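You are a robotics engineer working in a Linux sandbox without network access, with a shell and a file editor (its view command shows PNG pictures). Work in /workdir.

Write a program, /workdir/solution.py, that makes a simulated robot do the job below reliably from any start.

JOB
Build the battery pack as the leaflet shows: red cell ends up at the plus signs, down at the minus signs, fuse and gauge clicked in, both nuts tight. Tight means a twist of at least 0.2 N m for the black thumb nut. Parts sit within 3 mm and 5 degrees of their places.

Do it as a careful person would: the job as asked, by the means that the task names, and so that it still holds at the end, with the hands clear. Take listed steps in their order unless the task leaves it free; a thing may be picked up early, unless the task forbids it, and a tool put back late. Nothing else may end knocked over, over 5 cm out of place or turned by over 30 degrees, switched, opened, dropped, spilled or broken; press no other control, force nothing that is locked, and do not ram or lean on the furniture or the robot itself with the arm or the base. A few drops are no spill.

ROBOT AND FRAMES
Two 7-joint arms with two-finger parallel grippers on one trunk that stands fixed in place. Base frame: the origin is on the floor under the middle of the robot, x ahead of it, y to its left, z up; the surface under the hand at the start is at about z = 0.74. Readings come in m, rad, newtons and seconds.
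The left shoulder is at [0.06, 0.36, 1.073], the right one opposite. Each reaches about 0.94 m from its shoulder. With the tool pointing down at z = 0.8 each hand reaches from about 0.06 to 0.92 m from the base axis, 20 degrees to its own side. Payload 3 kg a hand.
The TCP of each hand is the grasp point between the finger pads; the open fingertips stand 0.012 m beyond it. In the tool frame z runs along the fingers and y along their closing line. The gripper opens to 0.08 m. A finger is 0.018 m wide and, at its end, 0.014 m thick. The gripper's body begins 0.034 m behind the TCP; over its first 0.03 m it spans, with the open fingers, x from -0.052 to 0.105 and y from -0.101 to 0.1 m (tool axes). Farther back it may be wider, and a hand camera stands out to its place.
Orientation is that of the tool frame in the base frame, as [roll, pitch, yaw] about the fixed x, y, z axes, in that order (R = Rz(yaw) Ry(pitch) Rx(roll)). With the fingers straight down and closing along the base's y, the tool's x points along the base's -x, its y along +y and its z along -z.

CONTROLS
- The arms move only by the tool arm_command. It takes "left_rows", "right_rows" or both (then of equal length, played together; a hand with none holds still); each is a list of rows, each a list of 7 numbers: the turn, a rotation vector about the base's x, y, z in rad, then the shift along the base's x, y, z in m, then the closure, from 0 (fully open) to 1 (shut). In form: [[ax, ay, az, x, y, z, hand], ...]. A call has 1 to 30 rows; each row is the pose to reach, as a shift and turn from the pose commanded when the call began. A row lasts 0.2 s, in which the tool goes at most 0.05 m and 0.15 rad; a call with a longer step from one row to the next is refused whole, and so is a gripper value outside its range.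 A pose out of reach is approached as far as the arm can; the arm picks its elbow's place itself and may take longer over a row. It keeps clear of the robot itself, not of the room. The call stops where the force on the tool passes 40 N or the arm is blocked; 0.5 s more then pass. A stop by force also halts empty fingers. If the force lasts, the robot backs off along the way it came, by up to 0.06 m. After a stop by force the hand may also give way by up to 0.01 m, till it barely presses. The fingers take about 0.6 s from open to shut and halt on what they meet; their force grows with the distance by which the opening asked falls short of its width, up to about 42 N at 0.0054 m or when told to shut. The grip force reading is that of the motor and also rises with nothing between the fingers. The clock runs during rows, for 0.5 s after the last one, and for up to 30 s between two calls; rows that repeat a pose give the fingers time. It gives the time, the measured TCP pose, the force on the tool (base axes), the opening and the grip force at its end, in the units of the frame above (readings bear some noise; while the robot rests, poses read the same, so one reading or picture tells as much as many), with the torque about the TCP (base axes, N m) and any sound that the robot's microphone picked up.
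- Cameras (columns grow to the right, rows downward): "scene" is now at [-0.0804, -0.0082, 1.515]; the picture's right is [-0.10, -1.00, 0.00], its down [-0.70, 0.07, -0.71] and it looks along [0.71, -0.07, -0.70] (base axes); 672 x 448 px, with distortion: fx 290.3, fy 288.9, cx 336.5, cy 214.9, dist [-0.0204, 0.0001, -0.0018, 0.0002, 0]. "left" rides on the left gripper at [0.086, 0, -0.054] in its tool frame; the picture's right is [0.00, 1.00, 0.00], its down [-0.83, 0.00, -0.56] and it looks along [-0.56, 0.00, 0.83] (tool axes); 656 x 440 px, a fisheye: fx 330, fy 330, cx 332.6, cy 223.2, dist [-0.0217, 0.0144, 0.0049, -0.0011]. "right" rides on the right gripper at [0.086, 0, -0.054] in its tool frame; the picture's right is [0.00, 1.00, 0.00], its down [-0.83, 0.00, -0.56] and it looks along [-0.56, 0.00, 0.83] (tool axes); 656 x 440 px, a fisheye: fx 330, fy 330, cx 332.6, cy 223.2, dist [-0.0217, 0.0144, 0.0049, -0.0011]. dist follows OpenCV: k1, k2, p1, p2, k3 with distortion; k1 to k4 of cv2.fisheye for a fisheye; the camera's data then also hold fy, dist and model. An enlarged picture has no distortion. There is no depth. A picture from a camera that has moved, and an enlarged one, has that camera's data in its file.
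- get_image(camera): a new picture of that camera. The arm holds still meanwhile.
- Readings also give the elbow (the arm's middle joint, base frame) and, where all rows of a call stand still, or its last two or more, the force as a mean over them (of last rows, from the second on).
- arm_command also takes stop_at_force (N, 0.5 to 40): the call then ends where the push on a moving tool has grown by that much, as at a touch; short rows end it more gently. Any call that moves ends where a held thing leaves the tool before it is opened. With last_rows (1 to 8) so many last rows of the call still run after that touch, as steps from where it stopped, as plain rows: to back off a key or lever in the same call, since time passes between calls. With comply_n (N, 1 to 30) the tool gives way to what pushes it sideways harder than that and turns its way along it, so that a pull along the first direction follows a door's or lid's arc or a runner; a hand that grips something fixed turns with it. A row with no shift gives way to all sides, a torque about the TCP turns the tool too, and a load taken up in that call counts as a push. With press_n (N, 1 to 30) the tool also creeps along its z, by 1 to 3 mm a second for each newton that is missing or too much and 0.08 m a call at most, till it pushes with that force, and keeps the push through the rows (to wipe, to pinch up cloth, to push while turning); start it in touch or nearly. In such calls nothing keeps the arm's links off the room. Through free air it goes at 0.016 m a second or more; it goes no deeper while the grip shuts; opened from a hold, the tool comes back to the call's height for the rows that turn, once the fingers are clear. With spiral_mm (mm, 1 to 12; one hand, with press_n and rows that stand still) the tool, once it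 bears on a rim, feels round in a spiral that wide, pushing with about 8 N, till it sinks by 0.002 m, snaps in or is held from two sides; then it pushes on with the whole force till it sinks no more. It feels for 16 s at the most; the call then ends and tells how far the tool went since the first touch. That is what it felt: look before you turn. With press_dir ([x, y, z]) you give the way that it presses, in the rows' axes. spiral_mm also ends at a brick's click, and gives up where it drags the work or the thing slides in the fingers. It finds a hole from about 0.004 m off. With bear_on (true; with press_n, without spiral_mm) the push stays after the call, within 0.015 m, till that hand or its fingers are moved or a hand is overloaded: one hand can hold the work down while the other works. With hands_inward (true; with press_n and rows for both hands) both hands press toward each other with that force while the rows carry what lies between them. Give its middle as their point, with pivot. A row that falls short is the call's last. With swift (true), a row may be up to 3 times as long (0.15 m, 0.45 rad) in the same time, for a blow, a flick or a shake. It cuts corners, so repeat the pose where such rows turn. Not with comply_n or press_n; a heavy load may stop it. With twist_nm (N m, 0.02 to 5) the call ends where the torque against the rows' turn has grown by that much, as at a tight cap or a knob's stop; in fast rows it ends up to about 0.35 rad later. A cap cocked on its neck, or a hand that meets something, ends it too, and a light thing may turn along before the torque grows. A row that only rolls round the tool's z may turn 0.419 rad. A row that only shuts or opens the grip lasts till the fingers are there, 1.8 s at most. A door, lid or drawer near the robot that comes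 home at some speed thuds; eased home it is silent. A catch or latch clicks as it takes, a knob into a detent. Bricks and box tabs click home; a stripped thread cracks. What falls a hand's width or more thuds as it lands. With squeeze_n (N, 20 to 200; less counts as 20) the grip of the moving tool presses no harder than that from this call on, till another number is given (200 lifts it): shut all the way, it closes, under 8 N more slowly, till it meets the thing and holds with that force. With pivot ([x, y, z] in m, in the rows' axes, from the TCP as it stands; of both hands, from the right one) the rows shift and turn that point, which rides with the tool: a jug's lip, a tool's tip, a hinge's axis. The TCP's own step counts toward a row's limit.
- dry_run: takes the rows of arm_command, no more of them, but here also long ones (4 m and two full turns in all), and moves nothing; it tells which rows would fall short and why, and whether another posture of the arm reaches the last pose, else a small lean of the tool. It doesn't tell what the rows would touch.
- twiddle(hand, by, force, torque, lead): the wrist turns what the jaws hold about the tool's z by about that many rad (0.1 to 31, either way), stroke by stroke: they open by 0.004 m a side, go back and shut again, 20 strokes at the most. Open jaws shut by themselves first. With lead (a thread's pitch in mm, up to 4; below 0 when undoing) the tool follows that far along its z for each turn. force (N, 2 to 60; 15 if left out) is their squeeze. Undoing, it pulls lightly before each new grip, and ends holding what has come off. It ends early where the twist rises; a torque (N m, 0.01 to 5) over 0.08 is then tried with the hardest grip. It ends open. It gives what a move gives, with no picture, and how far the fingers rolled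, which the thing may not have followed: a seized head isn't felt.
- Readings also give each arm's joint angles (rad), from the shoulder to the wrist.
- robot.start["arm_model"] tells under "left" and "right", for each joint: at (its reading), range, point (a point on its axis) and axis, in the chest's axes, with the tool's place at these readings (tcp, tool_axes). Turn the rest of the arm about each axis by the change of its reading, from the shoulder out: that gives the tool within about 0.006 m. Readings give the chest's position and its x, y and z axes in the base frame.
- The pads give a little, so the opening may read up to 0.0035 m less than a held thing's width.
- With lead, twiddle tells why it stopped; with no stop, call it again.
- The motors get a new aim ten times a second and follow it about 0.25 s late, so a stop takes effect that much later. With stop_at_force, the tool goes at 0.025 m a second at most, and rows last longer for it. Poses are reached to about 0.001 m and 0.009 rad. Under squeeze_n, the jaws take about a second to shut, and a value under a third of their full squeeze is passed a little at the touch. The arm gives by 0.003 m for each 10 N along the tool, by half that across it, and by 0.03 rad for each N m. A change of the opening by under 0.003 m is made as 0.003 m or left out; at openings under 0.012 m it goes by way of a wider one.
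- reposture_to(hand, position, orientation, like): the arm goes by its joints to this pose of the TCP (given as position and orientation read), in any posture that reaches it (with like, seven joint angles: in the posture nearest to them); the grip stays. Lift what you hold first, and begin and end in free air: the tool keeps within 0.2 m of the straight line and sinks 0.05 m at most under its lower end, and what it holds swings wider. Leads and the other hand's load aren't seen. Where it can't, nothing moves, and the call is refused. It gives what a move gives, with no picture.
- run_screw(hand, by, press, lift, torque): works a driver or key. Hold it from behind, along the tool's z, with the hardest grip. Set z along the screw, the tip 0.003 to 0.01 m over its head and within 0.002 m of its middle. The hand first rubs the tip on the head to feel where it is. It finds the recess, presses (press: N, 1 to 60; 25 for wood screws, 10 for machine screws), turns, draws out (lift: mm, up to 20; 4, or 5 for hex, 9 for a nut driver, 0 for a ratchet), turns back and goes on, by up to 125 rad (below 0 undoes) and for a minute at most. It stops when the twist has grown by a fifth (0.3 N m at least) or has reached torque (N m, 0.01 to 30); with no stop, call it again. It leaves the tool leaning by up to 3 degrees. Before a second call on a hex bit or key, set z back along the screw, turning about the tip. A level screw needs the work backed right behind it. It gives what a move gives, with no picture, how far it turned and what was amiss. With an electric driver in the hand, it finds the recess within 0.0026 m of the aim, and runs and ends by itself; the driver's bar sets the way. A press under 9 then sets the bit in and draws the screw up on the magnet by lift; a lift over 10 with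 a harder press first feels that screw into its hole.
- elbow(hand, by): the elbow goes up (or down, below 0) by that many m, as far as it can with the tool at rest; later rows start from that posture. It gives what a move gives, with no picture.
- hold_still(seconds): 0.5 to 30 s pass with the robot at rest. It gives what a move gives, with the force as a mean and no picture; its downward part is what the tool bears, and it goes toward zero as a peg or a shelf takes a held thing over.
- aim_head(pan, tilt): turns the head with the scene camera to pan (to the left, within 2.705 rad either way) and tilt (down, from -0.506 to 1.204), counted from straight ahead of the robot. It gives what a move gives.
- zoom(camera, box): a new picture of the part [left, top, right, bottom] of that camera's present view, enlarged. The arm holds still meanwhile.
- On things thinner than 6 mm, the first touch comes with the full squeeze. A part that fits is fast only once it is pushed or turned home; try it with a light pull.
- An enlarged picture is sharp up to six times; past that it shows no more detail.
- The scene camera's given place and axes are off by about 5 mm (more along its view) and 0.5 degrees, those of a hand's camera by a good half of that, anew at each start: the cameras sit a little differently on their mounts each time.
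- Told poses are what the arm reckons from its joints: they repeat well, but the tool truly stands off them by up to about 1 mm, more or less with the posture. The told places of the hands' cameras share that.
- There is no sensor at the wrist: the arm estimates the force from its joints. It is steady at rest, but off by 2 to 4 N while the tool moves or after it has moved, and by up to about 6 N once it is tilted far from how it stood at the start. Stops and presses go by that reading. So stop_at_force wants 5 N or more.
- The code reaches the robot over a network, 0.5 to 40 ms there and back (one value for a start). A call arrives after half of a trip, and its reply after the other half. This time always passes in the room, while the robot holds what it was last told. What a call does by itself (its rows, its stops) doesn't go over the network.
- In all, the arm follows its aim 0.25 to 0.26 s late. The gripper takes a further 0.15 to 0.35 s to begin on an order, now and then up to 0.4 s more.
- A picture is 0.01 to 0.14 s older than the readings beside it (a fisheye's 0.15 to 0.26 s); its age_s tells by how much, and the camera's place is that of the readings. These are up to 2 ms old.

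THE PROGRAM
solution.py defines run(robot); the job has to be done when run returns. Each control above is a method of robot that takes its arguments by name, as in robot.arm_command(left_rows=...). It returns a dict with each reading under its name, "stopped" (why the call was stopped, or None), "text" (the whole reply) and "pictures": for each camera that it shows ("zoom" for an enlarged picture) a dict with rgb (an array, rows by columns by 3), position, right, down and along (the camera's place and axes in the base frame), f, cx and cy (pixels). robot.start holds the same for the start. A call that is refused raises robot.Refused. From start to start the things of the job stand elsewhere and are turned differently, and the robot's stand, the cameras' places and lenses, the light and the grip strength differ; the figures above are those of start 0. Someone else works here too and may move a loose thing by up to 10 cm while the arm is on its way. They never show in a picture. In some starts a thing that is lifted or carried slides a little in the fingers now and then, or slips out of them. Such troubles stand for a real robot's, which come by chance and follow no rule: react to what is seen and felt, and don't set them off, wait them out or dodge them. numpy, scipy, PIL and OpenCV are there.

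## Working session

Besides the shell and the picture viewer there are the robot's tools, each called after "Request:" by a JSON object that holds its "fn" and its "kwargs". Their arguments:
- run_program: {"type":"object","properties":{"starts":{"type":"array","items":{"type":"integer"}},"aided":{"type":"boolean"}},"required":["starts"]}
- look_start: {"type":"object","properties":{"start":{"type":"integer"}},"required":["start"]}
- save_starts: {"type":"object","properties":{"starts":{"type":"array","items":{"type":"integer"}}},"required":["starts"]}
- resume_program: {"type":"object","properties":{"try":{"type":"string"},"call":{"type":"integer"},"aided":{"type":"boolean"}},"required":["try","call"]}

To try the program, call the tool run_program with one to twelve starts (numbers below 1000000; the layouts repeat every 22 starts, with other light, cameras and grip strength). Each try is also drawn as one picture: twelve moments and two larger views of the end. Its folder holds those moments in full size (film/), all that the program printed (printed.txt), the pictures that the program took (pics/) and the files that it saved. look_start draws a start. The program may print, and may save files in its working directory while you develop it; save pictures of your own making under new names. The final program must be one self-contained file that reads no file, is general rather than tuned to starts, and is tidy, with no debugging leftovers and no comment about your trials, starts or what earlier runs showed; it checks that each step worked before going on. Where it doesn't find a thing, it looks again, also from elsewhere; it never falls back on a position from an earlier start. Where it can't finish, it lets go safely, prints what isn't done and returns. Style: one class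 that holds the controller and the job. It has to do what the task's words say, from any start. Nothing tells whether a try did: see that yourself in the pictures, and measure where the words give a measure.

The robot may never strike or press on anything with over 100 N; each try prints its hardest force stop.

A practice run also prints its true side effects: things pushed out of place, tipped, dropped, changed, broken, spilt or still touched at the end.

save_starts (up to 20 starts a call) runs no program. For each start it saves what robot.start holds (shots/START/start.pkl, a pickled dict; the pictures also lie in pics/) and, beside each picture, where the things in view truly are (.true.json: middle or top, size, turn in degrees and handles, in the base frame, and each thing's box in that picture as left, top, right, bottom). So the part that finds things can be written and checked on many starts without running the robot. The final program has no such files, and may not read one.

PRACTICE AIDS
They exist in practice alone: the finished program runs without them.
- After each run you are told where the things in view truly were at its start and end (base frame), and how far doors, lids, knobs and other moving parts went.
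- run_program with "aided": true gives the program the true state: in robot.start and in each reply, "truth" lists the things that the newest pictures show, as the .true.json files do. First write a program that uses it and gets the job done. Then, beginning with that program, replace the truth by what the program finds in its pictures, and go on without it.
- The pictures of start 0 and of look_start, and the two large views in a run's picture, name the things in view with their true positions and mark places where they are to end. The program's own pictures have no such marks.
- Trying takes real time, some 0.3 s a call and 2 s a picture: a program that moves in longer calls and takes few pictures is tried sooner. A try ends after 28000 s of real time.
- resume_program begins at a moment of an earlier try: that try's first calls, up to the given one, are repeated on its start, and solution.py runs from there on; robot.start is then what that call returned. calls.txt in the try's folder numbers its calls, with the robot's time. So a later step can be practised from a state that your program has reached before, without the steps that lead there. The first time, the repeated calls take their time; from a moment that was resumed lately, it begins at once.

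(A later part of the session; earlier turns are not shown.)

Request:
{"fn": "run_program", "kwargs": {"starts": [22,23,24,25,26,27,28,29,30,31,32]}}

```text
start 22: the program ran to its end; ended at 1371 s after 819 calls; force stops 0; side effects: none; picture: runs/040_start22/film.png
truly, at the start (base frame, m): pack cell middle [0.616, 0.32, 0.78], turned -173.0 degrees; pack cell middle [0.65, 0.281, 0.78], turned -90.0 degrees; pack cell middle [0.65, 0.227, 0.78], turned -90.0 degrees; pack cell middle [0.627, 0.103, 0.78], turned -4.0 degrees; pack cell middle [0.712, 0.335, 0.78], turned -90.0 degrees; pack cell middle [0.754, 0.292, 0.78], turned -77.0 degrees; pack cell middle [0.737, 0.218, 0.78], turned 151.0 degrees; pack cell middle [0.712, 0.173, 0.78], turned -90.0 degrees; cell frame middle [0.836, 0.216, 0.758], turned 178.0 degrees; link plate middle [0.704, -0.047, 0.753], turned 2.0 degrees; link plate middle [0.882, 0.102, 0.753], turned -54.0 degrees; protection board middle [0.607, -0.315, 0.759], turned 58.0 degrees; pack hood middle [0.853, -0.362, 0.764], turned -92.0 degrees; pack fuse middle [0.705, -0.201, 0.751], turned -123.0 degrees; gauge module middle [0.705, -0.426, 0.746], turned 9.0 degrees; black thumb nut middle [0.766, -0.279, 0.756], turned 34.0 degrees
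truly, at the end (base frame, m): pack cell middle [0.787, 0.037, 0.786], turned 127.0 degrees; pack cell middle [0.787, 0.012, 0.786], turned -120.0 degrees; pack cell middle [0.788, -0.035, 0.786], turned -101.0 degrees; pack cell middle [0.764, -0.011, 0.786], turned -17.0 degrees; pack cell middle [0.764, -0.035, 0.786], turned -121.0 degrees; pack cell middle [0.787, -0.011, 0.786], turned -91.0 degrees; pack cell middle [0.763, 0.037, 0.786], turned 61.0 degrees; pack cell middle [0.763, 0.013, 0.786], turned -104.0 degrees; cell frame middle [0.776, 0.001, 0.818], turned 90.0 degrees; link plate middle [0.776, -0.023, 0.824], turned -90.0 degrees; link plate middle [0.775, 0.025, 0.824], turned -90.0 degrees; protection board middle [0.776, 0.001, 0.836], turned -90.0 degrees; pack hood middle [0.776, 0.001, 0.842], turned -90.0 degrees; pack fuse middle [0.766, 0.035, 0.842], turned 90.0 degrees; gauge module middle [0.765, -0.033, 0.842], turned -90.0 degrees; black thumb nut middle [0.775, 0.063, 0.866], turned 68.0 degrees
[815] The pack is built.
[819] real 1922 sim 1371 calls 819

start 23: the program ran to its end; ended at 1391 s after 842 calls; force stops 0; side effects: none; picture: runs/040_start23/film.png
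truly, at the start (base frame, m): pack cell middle [0.603, 0.34, 0.78], turned 26.0 degrees; pack cell middle [0.65, 0.281, 0.78], turned -90.0 degrees; pack cell middle [0.65, 0.227, 0.78], turned -90.0 degrees; pack cell middle [0.61, 0.146, 0.78], turned -67.0 degrees; pack cell middle [0.712, 0.335, 0.78], turned -90.0 degrees; pack cell middle [0.739, 0.291, 0.78], turned 30.0 degrees; pack cell middle [0.712, 0.227, 0.78], turned -90.0 degrees; pack cell middle [0.712, 0.173, 0.78], turned -90.0 degrees; cell frame middle [0.837, 0.181, 0.758], turned 164.0 degrees; link plate middle [0.858, -0.021, 0.753], turned 37.0 degrees; link plate middle [0.683, -0.104, 0.753], turned 75.0 degrees; protection board middle [0.624, -0.332, 0.755], turned 21.0 degrees; pack hood middle [0.828, -0.235, 0.764], turned -90.0 degrees; pack fuse middle [0.854, -0.125, 0.751], turned -153.0 degrees; gauge module middle [0.891, -0.267, 0.754], turned 102.0 degrees; black thumb nut middle [0.738, -0.296, 0.756], turned -90.0 degrees
truly, at the end (base frame, m): pack cell middle [0.788, 0.036, 0.786], turned -34.0 degrees; pack cell middle [0.787, 0.013, 0.786], turned -120.0 degrees; pack cell middle [0.787, -0.036, 0.786], turned -90.0 degrees; pack cell middle [0.764, -0.012, 0.786], turned -83.0 degrees; pack cell middle [0.764, -0.035, 0.786], turned -120.0 degrees; pack cell middle [0.788, -0.012, 0.786], turned 13.0 degrees; pack cell middle [0.764, 0.036, 0.786], turned 180.0 degrees; pack cell middle [0.764, 0.013, 0.786], turned -105.0 degrees; cell frame middle [0.776, 0.001, 0.818], turned 90.0 degrees; link plate middle [0.776, -0.024, 0.824], turned 90.0 degrees; link plate middle [0.776, 0.025, 0.824], turned 90.0 degrees; protection board middle [0.776, 0.001,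 0.836], turned -90.0 degrees; pack hood middle [0.776, 0.001, 0.842], turned -90.0 degrees; pack fuse middle [0.766, 0.035, 0.842], turned 90.0 degrees; gauge module middle [0.765, -0.034, 0.842], turned -90.0 degrees; black thumb nut middle [0.775, -0.062, 0.866], turned -63.0 degrees
[838] The pack is built.
[842] real 1916 sim 1391 calls 842

start 24: the program ran to its end; ended at 1505 s after 931 calls; force stops 0; side effects: none; picture: runs/040_start24/film.png
truly, at the start (base frame, m): pack cell middle [0.566, 0.337, 0.78], turned -169.0 degrees; pack cell middle [0.6, 0.281, 0.78], turned -90.0 degrees; pack cell middle [0.6, 0.227, 0.78], turned -90.0 degrees; pack cell middle [0.546, 0.16, 0.78], turned 123.0 degrees; pack cell middle [0.662, 0.335, 0.78], turned -90.0 degrees; pack cell middle [0.692, 0.266, 0.78], turned -157.0 degrees; pack cell middle [0.662, 0.227, 0.78], turned -90.0 degrees; pack cell middle [0.662, 0.173, 0.78], turned -90.0 degrees; cell frame middle [0.777, 0.221, 0.758], turned -76.0 degrees; link plate middle [0.612, 0.086, 0.753], turned 83.0 degrees; link plate middle [0.549, -0.088, 0.753], turned -93.0 degrees; protection board middle [0.567, -0.337, 0.755], turned -56.0 degrees; pack hood middle [0.82, -0.349, 0.764], turned 136.0 degrees; pack fuse middle [0.711, -0.202, 0.751], turned 52.0 degrees; gauge module middle [0.699, -0.399, 0.75], turned -127.0 degrees; black thumb nut middle [0.688, -0.296, 0.756], turned -90.0 degrees
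truly, at the end (base frame, m): pack cell middle [0.714, -0.011, 0.786], turned 160.0 degrees; pack cell middle [0.714, -0.036, 0.786], turned 95.0 degrees; pack cell middle [0.738, -0.036, 0.786], turned -106.0 degrees; pack cell middle [0.714, 0.037, 0.786], turned 139.0 degrees; pack cell middle [0.738, 0.013, 0.786], turned -120.0 degrees; pack cell middle [0.738, 0.036, 0.786], turned 158.0 degrees; pack cell middle [0.738, -0.012, 0.786], turned -105.0 degrees; pack cell middle [0.714, 0.013, 0.786], turned -106.0 degrees; cell frame middle [0.726, 0.001, 0.818], turned -90.0 degrees; link plate middle [0.727, 0.025, 0.824], turned -1.0 degrees; link plate middle [0.726, -0.023, 0.824], turned -90.0 degrees; protection board middle [0.726, 0.001, 0.836], turned -90.0 degrees; pack hood middle [0.726, 0.001, 0.842], turned -90.0 degrees; pack fuse middle [0.716, 0.035, 0.842], turned 90.0 degrees; gauge module middle [0.715, -0.033, 0.842], turned -90.0 degrees; black thumb nut middle [0.726, 0.062, 0.866], turned -8.0 degrees
[204] the cell slipped out of the fingers
[217] FORGET cell [-268.1 -119.5  106.1] tilt 0.1 yaw 89.3
[227]   now cell [-289.5  -86.6    9.2] tilt 90.0 yaw 50.3 missing []
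[927] The pack is built.
[931] real 2052 sim 1505 calls 931

start 25: the program ran to its end; ended at 1266 s after 795 calls; force stops 0; side effects: none; picture: runs/040_start25/film.png
truly, at the start (base frame, m): pack cell middle [0.522, 0.277, 0.78], turned -146.0 degrees; pack cell middle [0.55, 0.181, 0.78], turned -90.0 degrees; pack cell middle [0.55, 0.127, 0.78], turned -90.0 degrees; pack cell middle [0.516, 0.003, 0.78], turned 98.0 degrees; pack cell middle [0.612, 0.235, 0.78], turned -90.0 degrees; pack cell middle [0.612, 0.181, 0.78], turned -90.0 degrees; pack cell middle [0.647, 0.151, 0.78], turned -114.0 degrees; pack cell middle [0.612, 0.073, 0.78], turned -90.0 degrees; cell frame middle [0.786, 0.169, 0.758], turned -175.0 degrees; link plate middle [0.685, 0.064, 0.753], turned 125.0 degrees; link plate middle [0.541, -0.22, 0.753], turned 106.0 degrees; protection board middle [0.544, -0.402, 0.762], turned 81.0 degrees; pack hood middle [0.728, -0.335, 0.764], turned -90.0 degrees; pack fuse middle [0.6, -0.287, 0.751], turned -169.0 degrees; gauge module middle [0.603, -0.48, 0.754], turned -76.0 degrees; black thumb nut middle [0.72, -0.441, 0.756], turned -146.0 degrees
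truly, at the end (base frame, m): pack cell middle [0.687, -0.064, 0.786], turned 154.0 degrees; pack cell middle [0.687, -0.136, 0.786], turned -104.0 degrees; pack cell middle [0.663, -0.088, 0.786], turned -104.0 degrees; pack cell middle [0.663, -0.064, 0.786], turned 114.0 degrees; pack cell middle [0.687, -0.088, 0.786], turned -104.0 degrees; pack cell middle [0.687, -0.112, 0.786], turned -120.0 degrees; pack cell middle [0.663, -0.112, 0.786], turned -144.0 degrees; pack cell middle [0.663, -0.136, 0.786], turned -45.0 degrees; cell frame middle [0.675, -0.1, 0.818], turned -90.0 degrees; link plate middle [0.675, -0.124, 0.824], turned 90.0 degrees; link plate middle [0.674, -0.076, 0.824], turned 91.0 degrees; protection board middle [0.675, -0.1, 0.836], turned -90.0 degrees; pack hood middle [0.675, -0.1, 0.842], turned -90.0 degrees; pack fuse middle [0.665, -0.065, 0.842], turned 90.0 degrees; gauge module middle [0.664, -0.133, 0.843], turned -90.0 degrees; black thumb nut middle [0.675, -0.162, 0.866], turned -93.0 degrees
[791] The pack is built.
[795] real 1751 sim 1266 calls 795

start 26: the program ran to its end; ended at 616 s after 381 calls; force stops 0; side effects: none; picture: runs/040_start26/film.png
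truly, at the start (base frame, m): pack cell middle [0.663, 0.242, 0.78], turned -137.0 degrees; pack cell middle [0.7, 0.181, 0.78], turned -90.0 degrees; pack cell middle [0.7, 0.127, 0.78], turned -90.0 degrees; pack cell middle [0.655, 0.046, 0.78], turned -78.0 degrees; pack cell middle [0.762, 0.235, 0.78], turned -90.0 degrees; pack cell middle [0.789, 0.185, 0.78], turned -86.0 degrees; pack cell middle [0.796, 0.148, 0.78], turned 97.0 degrees; pack cell middle [0.762, 0.073, 0.78], turned -90.0 degrees; cell frame middle [0.884, 0.157, 0.758], turned -120.0 degrees; link plate middle [0.73, 0.003, 0.753], turned -139.0 degrees; link plate middle [0.908, -0.114, 0.753], turned -23.0 degrees; protection board middle [0.68, -0.326, 0.763], turned -61.0 degrees; pack hood middle [0.922, -0.368, 0.764], turned -7.0 degrees; pack fuse middle [0.822, -0.313, 0.751], turned 72.0 degrees; gauge module middle [0.746, -0.485, 0.754], turned 158.0 degrees; black thumb nut middle [0.843, -0.442, 0.756], turned 25.0 degrees
truly, at the end (base frame, m): pack cell middle [0.813, -0.064, 0.786], turned -139.0 degrees; pack cell middle [0.813, -0.136, 0.786], turned -165.0 degrees; pack cell middle [0.813, -0.088, 0.786], turned -90.0 degrees; pack cell middle [0.813, -0.113, 0.786], turned -49.0 degrees; pack cell middle [0.837, -0.137, 0.786], turned -119.0 degrees; pack cell middle [0.837, -0.065, 0.786], turned 145.0 degrees; pack cell middle [0.837, -0.113, 0.786], turned 101.0 degrees; pack cell middle [0.837, -0.088, 0.786], turned -104.0 degrees; cell frame middle [0.825, -0.101, 0.818], turned -90.0 degrees; link plate middle [0.825, -0.125, 0.824], turned 180.0 degrees; link plate middle [0.908, -0.114, 0.753], turned -23.0 degrees; protection board middle [0.68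, -0.326, 0.763], turned -61.0 degrees; pack hood middle [0.922, -0.368, 0.764], turned -7.0 degrees; pack fuse middle [0.822, -0.313, 0.751], turned 72.0 degrees; gauge module middle [0.746, -0.485, 0.754], turned 158.0 degrees; black thumb nut middle [0.843, -0.442, 0.756], turned 25.0 degrees
[345] FORGET link [-103.2  -95.7    0. ] tilt 0.0 yaw 131.3
[353]   now link [ -6.9 -94.4   0. ] tilt 0.0 yaw 126.9 missing []
[375] Stopped: there is no way to fit the link plates. Not done: link plates, board, fuse, gauge, hood, thumb nuts.
[381] real 939 sim 615 calls 381

start 27: the program ran to its end; ended at 1583 s after 1003 calls; force stops 0; side effects: none; picture: runs/040_start27/film.png
truly, at the start (base frame, m): pack cell middle [0.602, 0.25, 0.78], turned 42.0 degrees; pack cell middle [0.65, 0.181, 0.78], turned -90.0 degrees; pack cell middle [0.65, 0.127, 0.78], turned -90.0 degrees; pack cell middle [0.664, 0.015, 0.78], turned 12.0 degrees; pack cell middle [0.712, 0.235, 0.78], turned -90.0 degrees; pack cell middle [0.712, 0.181, 0.78], turned -90.0 degrees; pack cell middle [0.751, 0.162, 0.78], turned 103.0 degrees; pack cell middle [0.712, 0.073, 0.78], turned -90.0 degrees; cell frame middle [0.847, 0.137, 0.758], turned -52.0 degrees; link plate middle [0.642, -0.119, 0.753], turned -19.0 degrees; link plate middle [0.847, -0.161, 0.753], turned -1.0 degrees; protection board middle [0.673, -0.388, 0.763], turned 104.0 degrees; pack hood middle [0.806, -0.416, 0.764], turned -98.0 degrees; pack fuse middle [0.737, -0.225, 0.751], turned 109.0 degrees; gauge module middle [0.707, -0.494, 0.752], turned 42.0 degrees; black thumb nut middle [0.885, -0.378, 0.756], turned 133.0 degrees
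truly, at the end (base frame, m): pack cell middle [0.764, -0.064, 0.786], turned 26.0 degrees; pack cell middle [0.788, -0.136, 0.786], turned 149.0 degrees; pack cell middle [0.788, -0.088, 0.786], turned -121.0 degrees; pack cell middle [0.787, -0.112, 0.786], turned -4.0 degrees; pack cell middle [0.763, -0.136, 0.786], turned -128.0 degrees; pack cell middle [0.764, -0.112, 0.786], turned -124.0 degrees; pack cell middle [0.788, -0.063, 0.786], turned 162.0 degrees; pack cell middle [0.764, -0.088, 0.786], turned -105.0 degrees; cell frame middle [0.776, -0.099, 0.818], turned 90.0 degrees; link plate middle [0.776, -0.123, 0.824], turned 90.0 degrees; link plate middle [0.776, -0.075, 0.824], turned -90.0 degrees; protection board middle [0.776, -0.1, 0.836], turned -90.0 degrees; pack hood middle [0.776, -0.1, 0.842], turned -90.0 degrees; pack fuse middle [0.766, -0.066, 0.842], turned 90.0 degrees; gauge module middle [0.765, -0.134, 0.842], turned -90.0 degrees; black thumb nut middle [0.776, -0.037, 0.866], turned -161.0 degrees
[1000] The pack is built.
[1003] real 2130 sim 1582 calls 1003

start 28: the program ran to its end; ended at 1296 s after 796 calls; force stops 0; side effects: none; picture: runs/040_start28/film.png
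truly, at the start (base frame, m): pack cell middle [0.642, 0.262, 0.78], turned -113.0 degrees; pack cell middle [0.65, 0.181, 0.78], turned -90.0 degrees; pack cell middle [0.65, 0.127, 0.78], turned -90.0 degrees; pack cell middle [0.612, 0.092, 0.78], turned 149.0 degrees; pack cell middle [0.712, 0.235, 0.78], turned -90.0 degrees; pack cell middle [0.712, 0.181, 0.78], turned -90.0 degrees; pack cell middle [0.753, 0.123, 0.78], turned 77.0 degrees; pack cell middle [0.712, 0.073, 0.78], turned -90.0 degrees; cell frame middle [0.846, 0.069, 0.758], turned 74.0 degrees; link plate middle [0.67, -0.093, 0.753], turned 119.0 degrees; link plate middle [0.626, 0.002, 0.753], turned -55.0 degrees; protection board middle [0.616, -0.413, 0.76], turned 87.0 degrees; pack hood middle [0.828, -0.335, 0.764], turned -90.0 degrees; pack fuse middle [0.707, -0.227, 0.751], turned 86.0 degrees; gauge module middle [0.871, -0.446, 0.754], turned -117.0 degrees; black thumb nut middle [0.738, -0.396, 0.756], turned -90.0 degrees
truly, at the end (base frame, m): pack cell middle [0.787, -0.063, 0.786], turned -54.0 degrees; pack cell middle [0.787, -0.135, 0.786], turned 133.0 degrees; pack cell middle [0.787, -0.087, 0.786], turned -123.0 degrees; pack cell middle [0.787, -0.112, 0.786], turned 122.0 degrees; pack cell middle [0.762, -0.136, 0.786], turned -122.0 degrees; pack cell middle [0.762, -0.111, 0.786], turned -132.0 degrees; pack cell middle [0.762, -0.064, 0.786], turned 79.0 degrees; pack cell middle [0.763, -0.088, 0.786], turned -91.0 degrees; cell frame middle [0.775, -0.099, 0.818], turned 90.0 degrees; link plate middle [0.775, -0.123, 0.824], turned -180.0 degrees; link plate middle [0.774, -0.075, 0.824], turned 0.0 degrees; protection board middle [0.775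, -0.1, 0.836], turned -90.0 degrees; pack hood middle [0.775, -0.1, 0.842], turned -90.0 degrees; pack fuse middle [0.765, -0.066, 0.842], turned 90.0 degrees; black thumb nut middle [0.775, -0.161, 0.866], turned -35.0 degrees; black thumb nut middle [0.775, -0.037, 0.866], turned -71.0 degrees
[792] The pack is built.
[796] real 1869 sim 1295 calls 796

start 29: the program ran to its end; ended at 1198 s after 726 calls; force stops 0; side effects: none; picture: runs/040_start29/film.png
truly, at the start (base frame, m): pack cell middle [0.51, 0.219, 0.78], turned -70.0 degrees; pack cell middle [0.55, 0.131, 0.78], turned -90.0 degrees; pack cell middle [0.55, 0.077, 0.78], turned -90.0 degrees; pack cell middle [0.52, 0.019, 0.78], turned 129.0 degrees; pack cell middle [0.612, 0.185, 0.78], turned -90.0 degrees; pack cell middle [0.652, 0.103, 0.78], turned -179.0 degrees; pack cell middle [0.64, 0.057, 0.78], turned -162.0 degrees; pack cell middle [0.612, 0.023, 0.78], turned -90.0 degrees; cell frame middle [0.765, 0.117, 0.758], turned -100.0 degrees; link plate middle [0.76, -0.212, 0.753], turned 46.0 degrees; link plate middle [0.595, -0.245, 0.753], turned -175.0 degrees; protection board middle [0.535, -0.374, 0.755], turned -26.0 degrees; pack hood middle [0.807, -0.417, 0.764], turned -175.0 degrees; pack fuse middle [0.709, -0.37, 0.751], turned -56.0 degrees; gauge module middle [0.623, -0.584, 0.746], turned 54.0 degrees; black thumb nut middle [0.644, -0.483, 0.756], turned 82.0 degrees
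truly, at the end (base frame, m): pack cell middle [0.688, -0.114, 0.786], turned -10.0 degrees; pack cell middle [0.688, -0.186, 0.786], turned -105.0 degrees; pack cell middle [0.664, -0.138, 0.786], turned -104.0 degrees; pack cell middle [0.688, -0.162, 0.786], turned 99.0 degrees; pack cell middle [0.688, -0.138, 0.786], turned -120.0 degrees; pack cell middle [0.664, -0.114, 0.786], turned -164.0 degrees; pack cell middle [0.664, -0.162, 0.786], turned -177.0 degrees; pack cell middle [0.664, -0.186, 0.786], turned -45.0 degrees; cell frame middle [0.675, -0.15, 0.818], turned -90.0 degrees; link plate middle [0.676, -0.174, 0.824], turned -1.0 degrees; link plate middle [0.676, -0.126, 0.824], turned -90.0 degrees; protection board middle [0.676, -0.151, 0.836], turned -90.0 degrees; pack hood middle [0.676, -0.15, 0.842], turned -90.0 degrees; pack fuse middle [0.666, -0.117, 0.842], turned 90.0 degrees; gauge module middle [0.665, -0.184, 0.843], turned -90.0 degrees; black thumb nut middle [0.676, -0.212, 0.866], turned 146.0 degrees
[723] The pack is built.
[726] real 1799 sim 1197 calls 726

start 30: the program ran to its end; ended at 1321 s after 811 calls; force stops 0; side effects: none; picture: runs/040_start30/film.png
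truly, at the start (base frame, m): pack cell middle [0.488, 0.271, 0.78], turned 107.0 degrees; pack cell middle [0.55, 0.231, 0.78], turned -90.0 degrees; pack cell middle [0.55, 0.177, 0.78], turned -90.0 degrees; pack cell middle [0.566, 0.097, 0.78], turned 4.0 degrees; pack cell middle [0.612, 0.285, 0.78], turned -90.0 degrees; pack cell middle [0.612, 0.231, 0.78], turned -90.0 degrees; pack cell middle [0.637, 0.164, 0.78], turned 173.0 degrees; pack cell middle [0.612, 0.123, 0.78], turned -90.0 degrees; cell frame middle [0.708, 0.204, 0.758], turned -90.0 degrees; link plate middle [0.585, 0.033, 0.753], turned -42.0 degrees; link plate middle [0.756, 0.071, 0.753], turned -91.0 degrees; protection board middle [0.532, -0.405, 0.758], turned 68.0 degrees; pack hood middle [0.728, -0.285, 0.764], turned -90.0 degrees; pack fuse middle [0.65, -0.25, 0.751], turned 49.0 degrees; gauge module middle [0.702, -0.393, 0.754], turned 70.0 degrees; black thumb nut middle [0.627, -0.329, 0.756], turned 28.0 degrees
truly, at the end (base frame, m): pack cell middle [0.687, -0.013, 0.786], turned 152.0 degrees; pack cell middle [0.687, -0.037, 0.786], turned -105.0 degrees; pack cell middle [0.663, -0.037, 0.786], turned -104.0 degrees; pack cell middle [0.663, -0.061, 0.786], turned 4.0 degrees; pack cell middle [0.663, -0.085, 0.786], turned -59.0 degrees; pack cell middle [0.687, -0.061, 0.786], turned -105.0 degrees; pack cell middle [0.663, -0.013, 0.786], turned 173.0 degrees; pack cell middle [0.687, -0.085, 0.786], turned -89.0 degrees; cell frame middle [0.675, -0.049, 0.818], turned -90.0 degrees; link plate middle [0.675, -0.025, 0.824], turned 90.0 degrees; link plate middle [0.675, -0.073, 0.824], turned -91.0 degrees; protection board middle [0.675, -0.049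, 0.836], turned -90.0 degrees; pack hood middle [0.675, -0.049, 0.842], turned -90.0 degrees; pack fuse middle [0.665, -0.015, 0.842], turned 90.0 degrees; gauge module middle [0.664, -0.082, 0.843], turned -90.0 degrees; black thumb nut middle [0.675, -0.111, 0.866], turned 52.0 degrees
[807] The pack is built.
[811] real 1870 sim 1320 calls 811

start 31: the program ran to its end; ended at 961 s after 641 calls; force stops 0; side effects: none; picture: runs/040_start31/film.png
truly, at the start (base frame, m): pack cell middle [0.543, 0.335, 0.78], turned 180.0 degrees; pack cell middle [0.6, 0.281, 0.78], turned -90.0 degrees; pack cell middle [0.6, 0.227, 0.78], turned -90.0 degrees; pack cell middle [0.599, 0.136, 0.78], turned -152.0 degrees; pack cell middle [0.662, 0.335, 0.78], turned -90.0 degrees; pack cell middle [0.662, 0.281, 0.78], turned -90.0 degrees; pack cell middle [0.662, 0.227, 0.78], turned -90.0 degrees; pack cell middle [0.662, 0.173, 0.78], turned -90.0 degrees; cell frame middle [0.765, 0.196, 0.758], turned 47.0 degrees; link plate middle [0.825, 0.083, 0.753], turned 170.0 degrees; link plate middle [0.589, 0.041, 0.753], turned 61.0 degrees; protection board middle [0.801, -0.379, 0.755], turned 166.0 degrees; pack hood middle [0.575, -0.364, 0.764], turned 75.0 degrees; pack fuse middle [0.691, -0.139, 0.751], turned 114.0 degrees; gauge module middle [0.874, -0.245, 0.751], turned 170.0 degrees; black thumb nut middle [0.698, -0.275, 0.756], turned -14.0 degrees
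truly, at the end (base frame, m): pack cell middle [0.713, 0.036, 0.786], turned 60.0 degrees; pack cell middle [0.713, 0.012, 0.786], turned -117.0 degrees; pack cell middle [0.737, 0.012, 0.786], turned -154.0 degrees; pack cell middle [0.713, -0.012, 0.786], turned -170.0 degrees; pack cell middle [0.627, 0.335, 0.757], turned 164.0 degrees; pack cell middle [0.737, 0.036, 0.786], turned -149.0 degrees; pack cell middle [0.737, -0.011, 0.786], turned -105.0 degrees; pack cell middle [0.737, -0.035, 0.786], turned -105.0 degrees; cell frame middle [0.765, 0.196, 0.758], turned 47.0 degrees; link plate middle [0.825, 0.083, 0.753], turned 170.0 degrees; link plate middle [0.589, 0.041, 0.753], turned 61.0 degrees; protection board middle [0.801, -0.379, 0.755], turned 166.0 degrees; pack hood middle [0.575, -0.364, 0.764], turned 75.0 degrees; pack fuse middle [0.691, -0.139, 0.751], turned 114.0 degrees; gauge module middle [0.875, -0.245, 0.751], turned 171.0 degrees; black thumb nut middle [0.698, -0.275, 0.756], turned -14.0 degrees
[165] the cell slipped out of the fingers
[178] FORGET cell [-215.5 -118.8  107.2] tilt 0.0 yaw 89.4
[391]   now cell [-235.6  -87.7    9.2] tilt 90.0 yaw -83.9 missing []
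[415] the cell slipped out of the fingers
[427] FORGET cell [-311.8  -58.7  112.2] tilt 0.1 yaw 87.9
[437]   now cell [-334.4  -97.2    9.2] tilt 90.0 yaw -83.9 missing []
[444] the cell slipped out of the fingers
[457] FORGET cell [-276.1 -122.6  106.8] tilt 0.3 yaw 89.6
[460]   now cell [-280.6 -125.1   32. ] tilt 0.1 yaw 90.0 missing []
[492] the cell slipped out of the fingers
[513] FORGET cell [-227.   -93.7   85.5] tilt 86.5 yaw 24.4
[529]   now cell [-240.2  -90.4    9.2] tilt 90.0 yaw -83.9 missing []
[638] Stopped: there is no way to fit the cells with the red end down. Not done: cells with the red end down, frame, link plates, board, fuse, gauge, hood, thumb nuts.
[641] real 1205 sim 961 calls 641

start 32: the program ran to its end; ended at 1392 s after 859 calls; force stops 0; side effects: none; picture: runs/040_start32/film.png
truly, at the start (base frame, m): pack cell middle [0.617, 0.419, 0.78], turned 73.0 degrees; pack cell middle [0.65, 0.331, 0.78], turned -90.0 degrees; pack cell middle [0.65, 0.277, 0.78], turned -90.0 degrees; pack cell middle [0.658, 0.15, 0.78], turned -128.0 degrees; pack cell middle [0.712, 0.385, 0.78], turned -90.0 degrees; pack cell middle [0.712, 0.331, 0.78], turned -90.0 degrees; pack cell middle [0.739, 0.287, 0.78], turned -152.0 degrees; pack cell middle [0.712, 0.223, 0.78], turned -90.0 degrees; cell frame middle [0.806, 0.326, 0.758], turned 95.0 degrees; link plate middle [0.689, 0.048, 0.753], turned -142.0 degrees; link plate middle [0.6, 0.027, 0.753], turned 171.0 degrees; protection board middle [0.655, -0.185, 0.763], turned -90.0 degrees; pack hood middle [0.862, -0.261, 0.764], turned 66.0 degrees; pack fuse middle [0.822, -0.123, 0.751], turned 8.0 degrees; gauge module middle [0.743, -0.348, 0.75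], turned 119.0 degrees; black thumb nut middle [0.738, -0.246, 0.756], turned -90.0 degrees
truly, at the end (base frame, m): pack cell middle [0.787, 0.085, 0.786], turned -17.0 degrees; pack cell middle [0.763, 0.013, 0.786], turned -76.0 degrees; pack cell middle [0.787, 0.013, 0.786], turned -150.0 degrees; pack cell middle [0.763, 0.085, 0.786], turned 127.0 degrees; pack cell middle [0.763, 0.061, 0.786], turned -120.0 degrees; pack cell middle [0.763, 0.038, 0.786], turned -120.0 degrees; pack cell middle [0.787, 0.037, 0.786], turned 178.0 degrees; pack cell middle [0.787, 0.061, 0.786], turned -91.0 degrees; cell frame middle [0.775, 0.05, 0.818], turned 90.0 degrees; link plate middle [0.775, 0.025, 0.824], turned 180.0 degrees; link plate middle [0.775, 0.073, 0.824], turned -180.0 degrees; protection board middle [0.775, 0.05, 0.836], turned -90.0 degrees; pack hood middle [0.775, 0.049, 0.842], turned -90.0 degrees; pack fuse middle [0.765, 0.084, 0.842], turned 90.0 degrees; gauge module middle [0.764, 0.016, 0.843], turned -90.0 degrees; black thumb nut middle [0.775, 0.112, 0.866], turned -17.0 degrees
[856] The pack is built.
[859] real 1997 sim 1392 calls 859
```

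```bash
cd /workdir && head -60 runs/040_start26/log.txt | cut -c1-190; echo ....; grep -n "HOP\|PRINT" runs/040_start26/log.txt | cut -c1-170
```

```text
[11 16s]   elbow right 14.96 [-0.   0.8  0.4  1.4 -0.1  0.8 -0.8] tool moved 0.71
[57 74s]   elbow left 15.41 [ 0.9  0.9 -0.3  1.2  0.   0.7  0.4] tool moved 0.61
[72 121s]   elbow left 12.77 [ 0.2 -0.6 -0.4  2.7 -0.3  1.   0. ] tool moved 0.65
[81 131s]   study fuse [210.5  -7.4   3.3] tilt 89.0 yaw -17.8 0.72
[89 143s]   study gauge [386.6 -81.2   6.6] tilt 87.6 yaw -112.1 0.70
[89 143s] STATE 89 
[89 143s] HOP cell right goal  cost 0.03 lean 7 7 from [-146.5 -170.8   32.5] tilt 0.0 yaw 90.0 real 279
[93 160s]     fit cell v 93 0.79 moved [-0.4  0.9  0. ] [ 0. -0. -0.]
[95 163s]   lower  short -0.03 xy [0.2 0. ] F [ 0.  -0.9  1.3]
[96 164s]   lower  short -0.03 xy [0.6 0.2] F [-0.1 -1.1  1. ]
[97 165s]   jaws 0.00 -> 17.50
[101 170s]   grip cell v 101 best 0.66 n 15 moved [-0.2  0.5  0.1] [-0.1  0.1  0.1]
[101 170s]     fit holder v 101 0.86 moved [-1.4  1.5  0.4] [ 0.   0.  -0.1]
[103 173s]   lower  short -0.11 xy [0.1 0.1] F [0.6 0.1 1. ]
[104 174s]   jaws 26.40 -> 26.40
[106 176s]   locate v 106 0.82 [ 10.6 -13.1  39. ] tilt 0.2 yaw 119.3 off 1.88
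[106 176s]   ended [ 10.6 -13.1  39. ] tilt 0.2 yaw 119.3 built
[106 176s] STATE 106 
[106 176s] HOP cell right goal  cost 0.27 lean 22 22 from [-343.1 -163.8   32.5] tilt 0.0 yaw 90.0 real 312
[110 183s]     fit cell v 110 0.72 moved [-0.3  2.8  0. ] [ 0.  0. -0.]
[112 186s]   lower  short 0.18 xy [ 0. -0.] F [ 1.6 -0.3 -0.5]
[113 187s]   lower  short 0.08 xy [ 0.3 -0.2] F [ 1.5 -0.2  0.3]
[114 188s]   jaws 0.00 -> 17.70
[119 194s]   grip cell v 119 best 0.72 n 15 moved [-0.7  0.1  0.9] [0.1 2.2 0.1]
[119 194s]     fit holder v 119 0.89 moved [-1.5  1.5  0.4] [-0.1  0.2 -0.1]
[121 200s]   lower  short -1.06 xy [0.3 0. ] F [1.4 0.2 2. ]
[122 201s]   jaws 26.40 -> 26.60
[124 202s]   locate v 124 0.86 [-37.5 -13.7  38.9] tilt 0.0 yaw 90.7 off 2.33
[124 202s]   ended [-37.5 -13.7  38.9] tilt 0.0 yaw 90.7 built
[124 202s] STATE 124 
[124 202s] HOP cell left nest  cost 3.11 lean 0 0 from [-248.   -30.1   32.5] tilt 0.0 yaw 90.0 real 356
[132 216s]     fit cell v 132 0.77 moved [0.9 0.1 0. ] [-0. -0. -0.]
[134 219s]   lower  short 0.46 xy [0.  0.8] F [ 0.8 -0.6  1.9]
[135 221s]   lower  short 0.76 xy [-0.1  0.8] F [ 1.1 -1.1  2.4]
[136 222s]   jaws 0.00 -> 17.70
[139 226s]   grip cell v 139 best 0.80 n 1 moved [ 0.5 -0.1  0.2] [ 0.6  0.  -0. ]
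[139 226s]     fit foam v 139 0.85 moved [-0.7  1.   0.3] [0.  0.  0.1]
[141 229s]   lower STOP short 21.49 xy [0.2 1.1] F [-0.5 -0.1  4.5]
[142 234s]   reply: it sank and bears again, or is held from two sides {}
[142 234s]   press 8 {'spiral_mm': 3} moved [  1.   -1.4 -21.9] F [-0.8 -2.   3.7]
[143 236s]   jaws 26.40 -> 26.60
[145 237s]   locate v 145 0.88 [-174.1 -124.8   32.2] tilt 0.2 yaw 75.5 off 1.17
[145 237s]   ended [-174.1 -124.8   32.2] tilt 0.2 yaw 75.5 
[145 237s] STATE 145 
[145 237s] HOP cell right goal  cost 0.11 lean 14 14 from [-174.1 -124.8   32.2] tilt 0.2 yaw 75.5 real 401
[153 252s]     fit cell v 153 0.59 moved [-2.3  0.6 -0. ] [-0. -0.  0.]
[153 252s]     fit cell v 153 0.84 moved [-1.3  2.1 -1.1] [ 0.4 -0.1  0. ]
[155 255s]   lower  short 0.52 xy [ 0.1 -0.2] F [ 1.2 -1.   0.9]
[156 257s]   lower  short 0.42 xy [ 0.5 -0. ] F [ 1.1 -0.5  1.2]
[157 258s]   jaws 0.00 -> 17.50
[160 261s]   grip cell v 160 best 0.70 n 15 moved [-1.4  0.3 -0.3] [ 0.3  2.1 -0.1]
[160 261s]     fit holder v 160 0.81 moved [-1.9  2.1  0.4] [0.  0.1 0.2]
[162 268s]   lower  short 0.87 xy [ 0.7 -0.2] F [ 0.3 -1.3  2.7]
[163 269s]   jaws 26.40 -> 26.40
[165 271s]   locate v 165 0.85 [10.4 10.7 38.8] tilt 0.2 yaw 91.1 off 2.09
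[165 271s]   ended [10.4 10.7 38.8] tilt 0.2 yaw 91.1 built
[165 271s] STATE 165 
[165 271s] HOP cell left goal  cost 3.56 lean 30 30 from [-284.8  -37.    32.5] tilt 0.0 yaw 90.0 real 490
[172 283s]     fit cell v 172 0.66 moved [ 0.1  1.8 -0. ] [-0. -0.  0.]
[172 283s]     fit cell v 172 0.82 moved [ 0.1  1.4 -1.3] [-0.   0.1  0. ]
....
7:[89 143s] HOP cell right goal  cost 0.03 lean 7 7 from [-146.5 -170.8   32.5] tilt 0.0 yaw 90.0 real 279
19:[106 176s] HOP cell right goal  cost 0.27 lean 22 22 from [-343.1 -163.8   32.5] tilt 0.0 yaw 90.0 real 312
31:[124 202s] HOP cell left nest  cost 3.11 lean 0 0 from [-248.   -30.1   32.5] tilt 0.0 yaw 90.0 real 356
45:[145 237s] HOP cell right goal  cost 0.11 lean 14 14 from [-174.1 -124.8   32.2] tilt 0.2 yaw 75.5 real 401
58:[165 271s] HOP cell left goal  cost 3.56 lean 30 30 from [-284.8  -37.    32.5] tilt 0.0 yaw 90.0 real 490
73:[189 323s] HOP cell right goal  cost 0.02 lean 7 7 from [-228.4 -126.8   32.5] tilt 0.0 yaw -0.0 real 639
87:[216 362s] HOP cell right goal  cost 0.09 lean 14 14 from [-173.6  -63.7   32. ] tilt 0.0 yaw 90.0 real 670
99:[230 385s] HOP cell right goal  cost 0.37 lean 22 22 from [-282.2 -126.8   32.5] tilt 0.0 yaw 0.0 real 695
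112:[252 416s] HOP cell left nest  cost 3.53 lean 0 0 from [-336.   -64.8   32. ] tilt 0.0 yaw 90.0 real 749
124:[273 446s] HOP cell right goal  cost 0.53 lean 7 7 from [-173.1 -125.3   32.2] tilt 0.5 yaw 74.8 real 771
137:[294 479s] HOP frame left stage  cost 7.41 lean 22 22 from [-256.8   58.1    0. ] tilt 0.0 yaw 150.0 real 801
148:[317 510s] HOP frame right goal  cost 0.62 lean 14 14 from [  80.2 -109.6    0. ] tilt 0.0 yaw 150.2 real 834
160:[338 544s] HOP link right goal  cost 1.00 lean 14 14 from [-103.2  -95.7    0. ] tilt 0.0 yaw 131.3 real 875
165:PRINT FORGET link [-103.2  -95.7    0. ] tilt 0.0 yaw 131.3
167:PRINT   now link [ -6.9 -94.4   0. ] tilt 0.0 yaw 126.9 missing []
170:[353 569s] HOP link right goal  cost 1.33 lean 30 30 from [ -6.9 -94.4   0. ] tilt 0.0 yaw 126.9 real 896
182:PRINT Stopped: there is no way to fit the link plates. Not done: link plates, board, fuse, gauge, hood, thumb nuts.
186:PRINT real 939 sim 615 calls 381
```

```bash
cd /workdir && grep -n "HOP\|PRINT\|grip\|study" runs/040_start31/log.txt | cut -c1-170 | sed -n 1,200p | tail -90
```

```text
4:[74 124s]   study fuse [139.2 -36.5   3.4] tilt 89.4 yaw 23.9 0.81
5:[82 139s]   study gauge [246.9 147.8   5. ] tilt 87.6 yaw -100.0 0.67
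7:[82 139s] HOP cell right goal  cost 0.00 lean 0 0 from [-136.1 -126.1   32.5] tilt 0.1 yaw 90.0 real 260
12:[96 165s]   grip cell v 96 best 0.74 n 1 moved [-0.   0.6 -0.3] [ 0.3  0.1 -0.1]
19:[101 171s] HOP cell left goal  cost 0.00 lean 0 0 from [-226.7  -62.7   32.5] tilt 0.1 yaw 90.0 real 344
24:[115 191s]   grip cell v 115 best 0.79 n 1 moved [ 0.3 -0.2  0.4] [0.4 0.  0.1]
31:[120 200s] HOP cell left goal  cost 0.03 lean 7 7 from [-280.5  -62.8   32.5] tilt 0.0 yaw 0.0 real 452
36:[132 216s]   grip cell v 132 best 0.83 n 1 moved [ 0.2 -0.1  0.3] [ 0.4 -0.1  0.1]
43:[137 224s] HOP cell left goal  cost 0.04 lean 7 7 from [-335.1 -182.1   32.5] tilt 0.1 yaw 90.0 real 482
48:[151 243s]   grip cell v 151 best 0.81 n 1 moved [-0.6 -0.2  0.3] [-0.3 -0.2  0. ]
55:[156 252s] HOP cell left goal  cost 0.00 lean 0 0 from [-227.3 -125.2   32. ] tilt 0.1 yaw 90.0 real 509
61:PRINT the cell slipped out of the fingers
66:PRINT FORGET cell [-215.5 -118.8  107.2] tilt 0.0 yaw 89.4
86:[190 296s]   study cell [-281.2 -124.8   32.4] tilt 0.3 yaw -0.0 0.65
105:[201 312s]   study cell [-281.1 -125.1   32.3] tilt 1.3 yaw -0.0 0.63
131:[212 327s]   study cell [-281.1 -125.2   32.6] tilt 0.6 yaw -0.0 0.61
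150:[223 343s]   study cell [-280.7 -124.9   32.7] tilt 0.3 yaw -0.0 0.56
171:[234 359s]   study cell [-281.1 -124.6   32.3] tilt 0.2 yaw -0.0 0.65
199:[245 374s]   study cell [-241.9  -91.3   17. ] tilt 60.6 yaw -108.6 0.17
217:[255 390s]   study cell [-281.1 -124.9   32. ] tilt 0.4 yaw -0.0 0.78
246:[269 408s]   study cell [-241.8  -92.6   18.5] tilt 63.3 yaw 74.6 0.23
247:[272 414s]   study cell [-277.3  345.5  268.3] tilt 0.1 yaw 90.0 0.00
257:[294 446s]   study cell [148.4 -49.5  28.7] tilt 39.6 yaw -123.8 0.09
267:[304 459s]   study cell [127.7 -42.1  32. ] tilt 34.2 yaw -47.9 0.05
277:[317 476s]   study cell [148.2 -46.3  25.5] tilt 37.4 yaw -74.3 0.11
301:[355 525s]   study cell [-281.  -124.9   32. ] tilt 0.7 yaw -0.0 0.73
319:[366 541s]   study cell [-281.  -124.9   31.7] tilt 0.5 yaw -0.0 0.71
340:[380 560s]   study cell [-281.1 -125.    32.2] tilt 0.6 yaw -0.0 0.65
341:[391 577s]   study cell [-235.6  -87.7    8.3] tilt 89.7 yaw 85.6 0.55
343:PRINT   now cell [-235.6  -87.7    9.2] tilt 90.0 yaw -83.9 missing []
346:[391 577s] HOP cell left goal  cost 0.00 lean 0 0 from [-172.8  -62.8   32. ] tilt 0.1 yaw 90.0 real 838
352:[401 596s]   grip cell v 401 best 0.71 n 15 moved [ 1.3 -0.  -0.5] [ 0.1 -0.1  0. ]
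359:[406 606s] HOP cell left goal  cost 0.00 lean 0 0 from [-335.   -63.1   32. ] tilt 0.1 yaw 90.0 real 867
365:PRINT the cell slipped out of the fingers
370:PRINT FORGET cell [-311.8  -58.7  112.2] tilt 0.1 yaw 87.9
371:[437 648s]   study cell [-334.4  -97.2    9.2] tilt 89.7 yaw -106.2 0.56
373:PRINT   now cell [-334.4  -97.2    9.2] tilt 90.0 yaw -83.9 missing []
376:[437 648s] HOP cell left goal  cost 0.00 lean 0 0 from [-281.1 -125.2   32. ] tilt 0.1 yaw 90.0 real 913
383:PRINT the cell slipped out of the fingers
388:PRINT FORGET cell [-276.1 -122.6  106.8] tilt 0.3 yaw 89.6
390:PRINT   now cell [-280.6 -125.1   32. ] tilt 0.1 yaw 90.0 missing []
393:[460 684s] HOP cell left goal  cost 0.00 lean 0 0 from [-280.6 -125.1   32. ] tilt 0.1 yaw 90.0 real 949
399:[471 706s]   grip cell v 471 best 0.75 n 1 moved [ 0.4 -0.  -0.2] [-0.2 -0.1  0. ]
406:[476 715s] HOP cell right stage rough cost 13.35 lean 30 0 from [-235.6  -87.7    9.2] tilt 90.0 yaw -83.9 real 988
413:PRINT the cell slipped out of the fingers
421:PRINT FORGET cell [-227.   -93.7   85.5] tilt 86.5 yaw 24.4
451:[529 790s]   study cell [-240.2  -90.4    9.7] tilt 89.3 yaw 86.5 0.67
453:PRINT   now cell [-240.2  -90.4    9.2] tilt 90.0 yaw -83.9 missing []
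456:[529 790s] HOP cell left stage rough cost 12.70 lean 0 0 from [-240.2  -90.4    9.2] tilt 90.0 yaw -83.9 real 1055
462:[543 814s]   grip cell v 543 best 0.75 n 7 moved [-0.5  0.1  0. ] [-0.5  1.6 -0.6]
468:[548 820s] HOP cell right stage  cost 9.51 lean 38 38 from [  58.9 -110.4    9.2] tilt 89.9 yaw -83.9 real 1081
475:[560 840s] HOP cell right stage  cost 10.40 lean 45 45 from [  57.1 -111.3    9.2] tilt 89.9 yaw -83.9 real 1094
481:[587 878s]   grip cell v 587 best 0.60 n 15 moved [-2.   0.1  0.8] [ 0.2 -1.   0.1]
487:[592 884s] HOP cell left nest  cost 3.87 lean 38 52 from [-110.  -140.1    9.2] tilt 90.0 yaw -83.9 real 1129
492:[613 913s]   grip cell v 613 best 0.85 n 1 moved [-0.6  0.   1. ] [ 0.  -0.9 -0.1]
501:[619 925s] HOP cell left goal  cost 0.02 lean 1 0 from [-335.2  -63.8   32.7] tilt 0.9 yaw 135.1 real 1170
507:[633 945s]   grip cell v 633 best 0.69 n 15 moved [ 1.9  0.1 -1.8] [-0.   1.6  0.1]
513:PRINT Stopped: there is no way to fit the cells with the red end down. Not done: cells with the red end down, frame, link plates, board, fuse, gauge, hood, thumb nuts
515:PRINT real 1205 sim 961 calls 641
```

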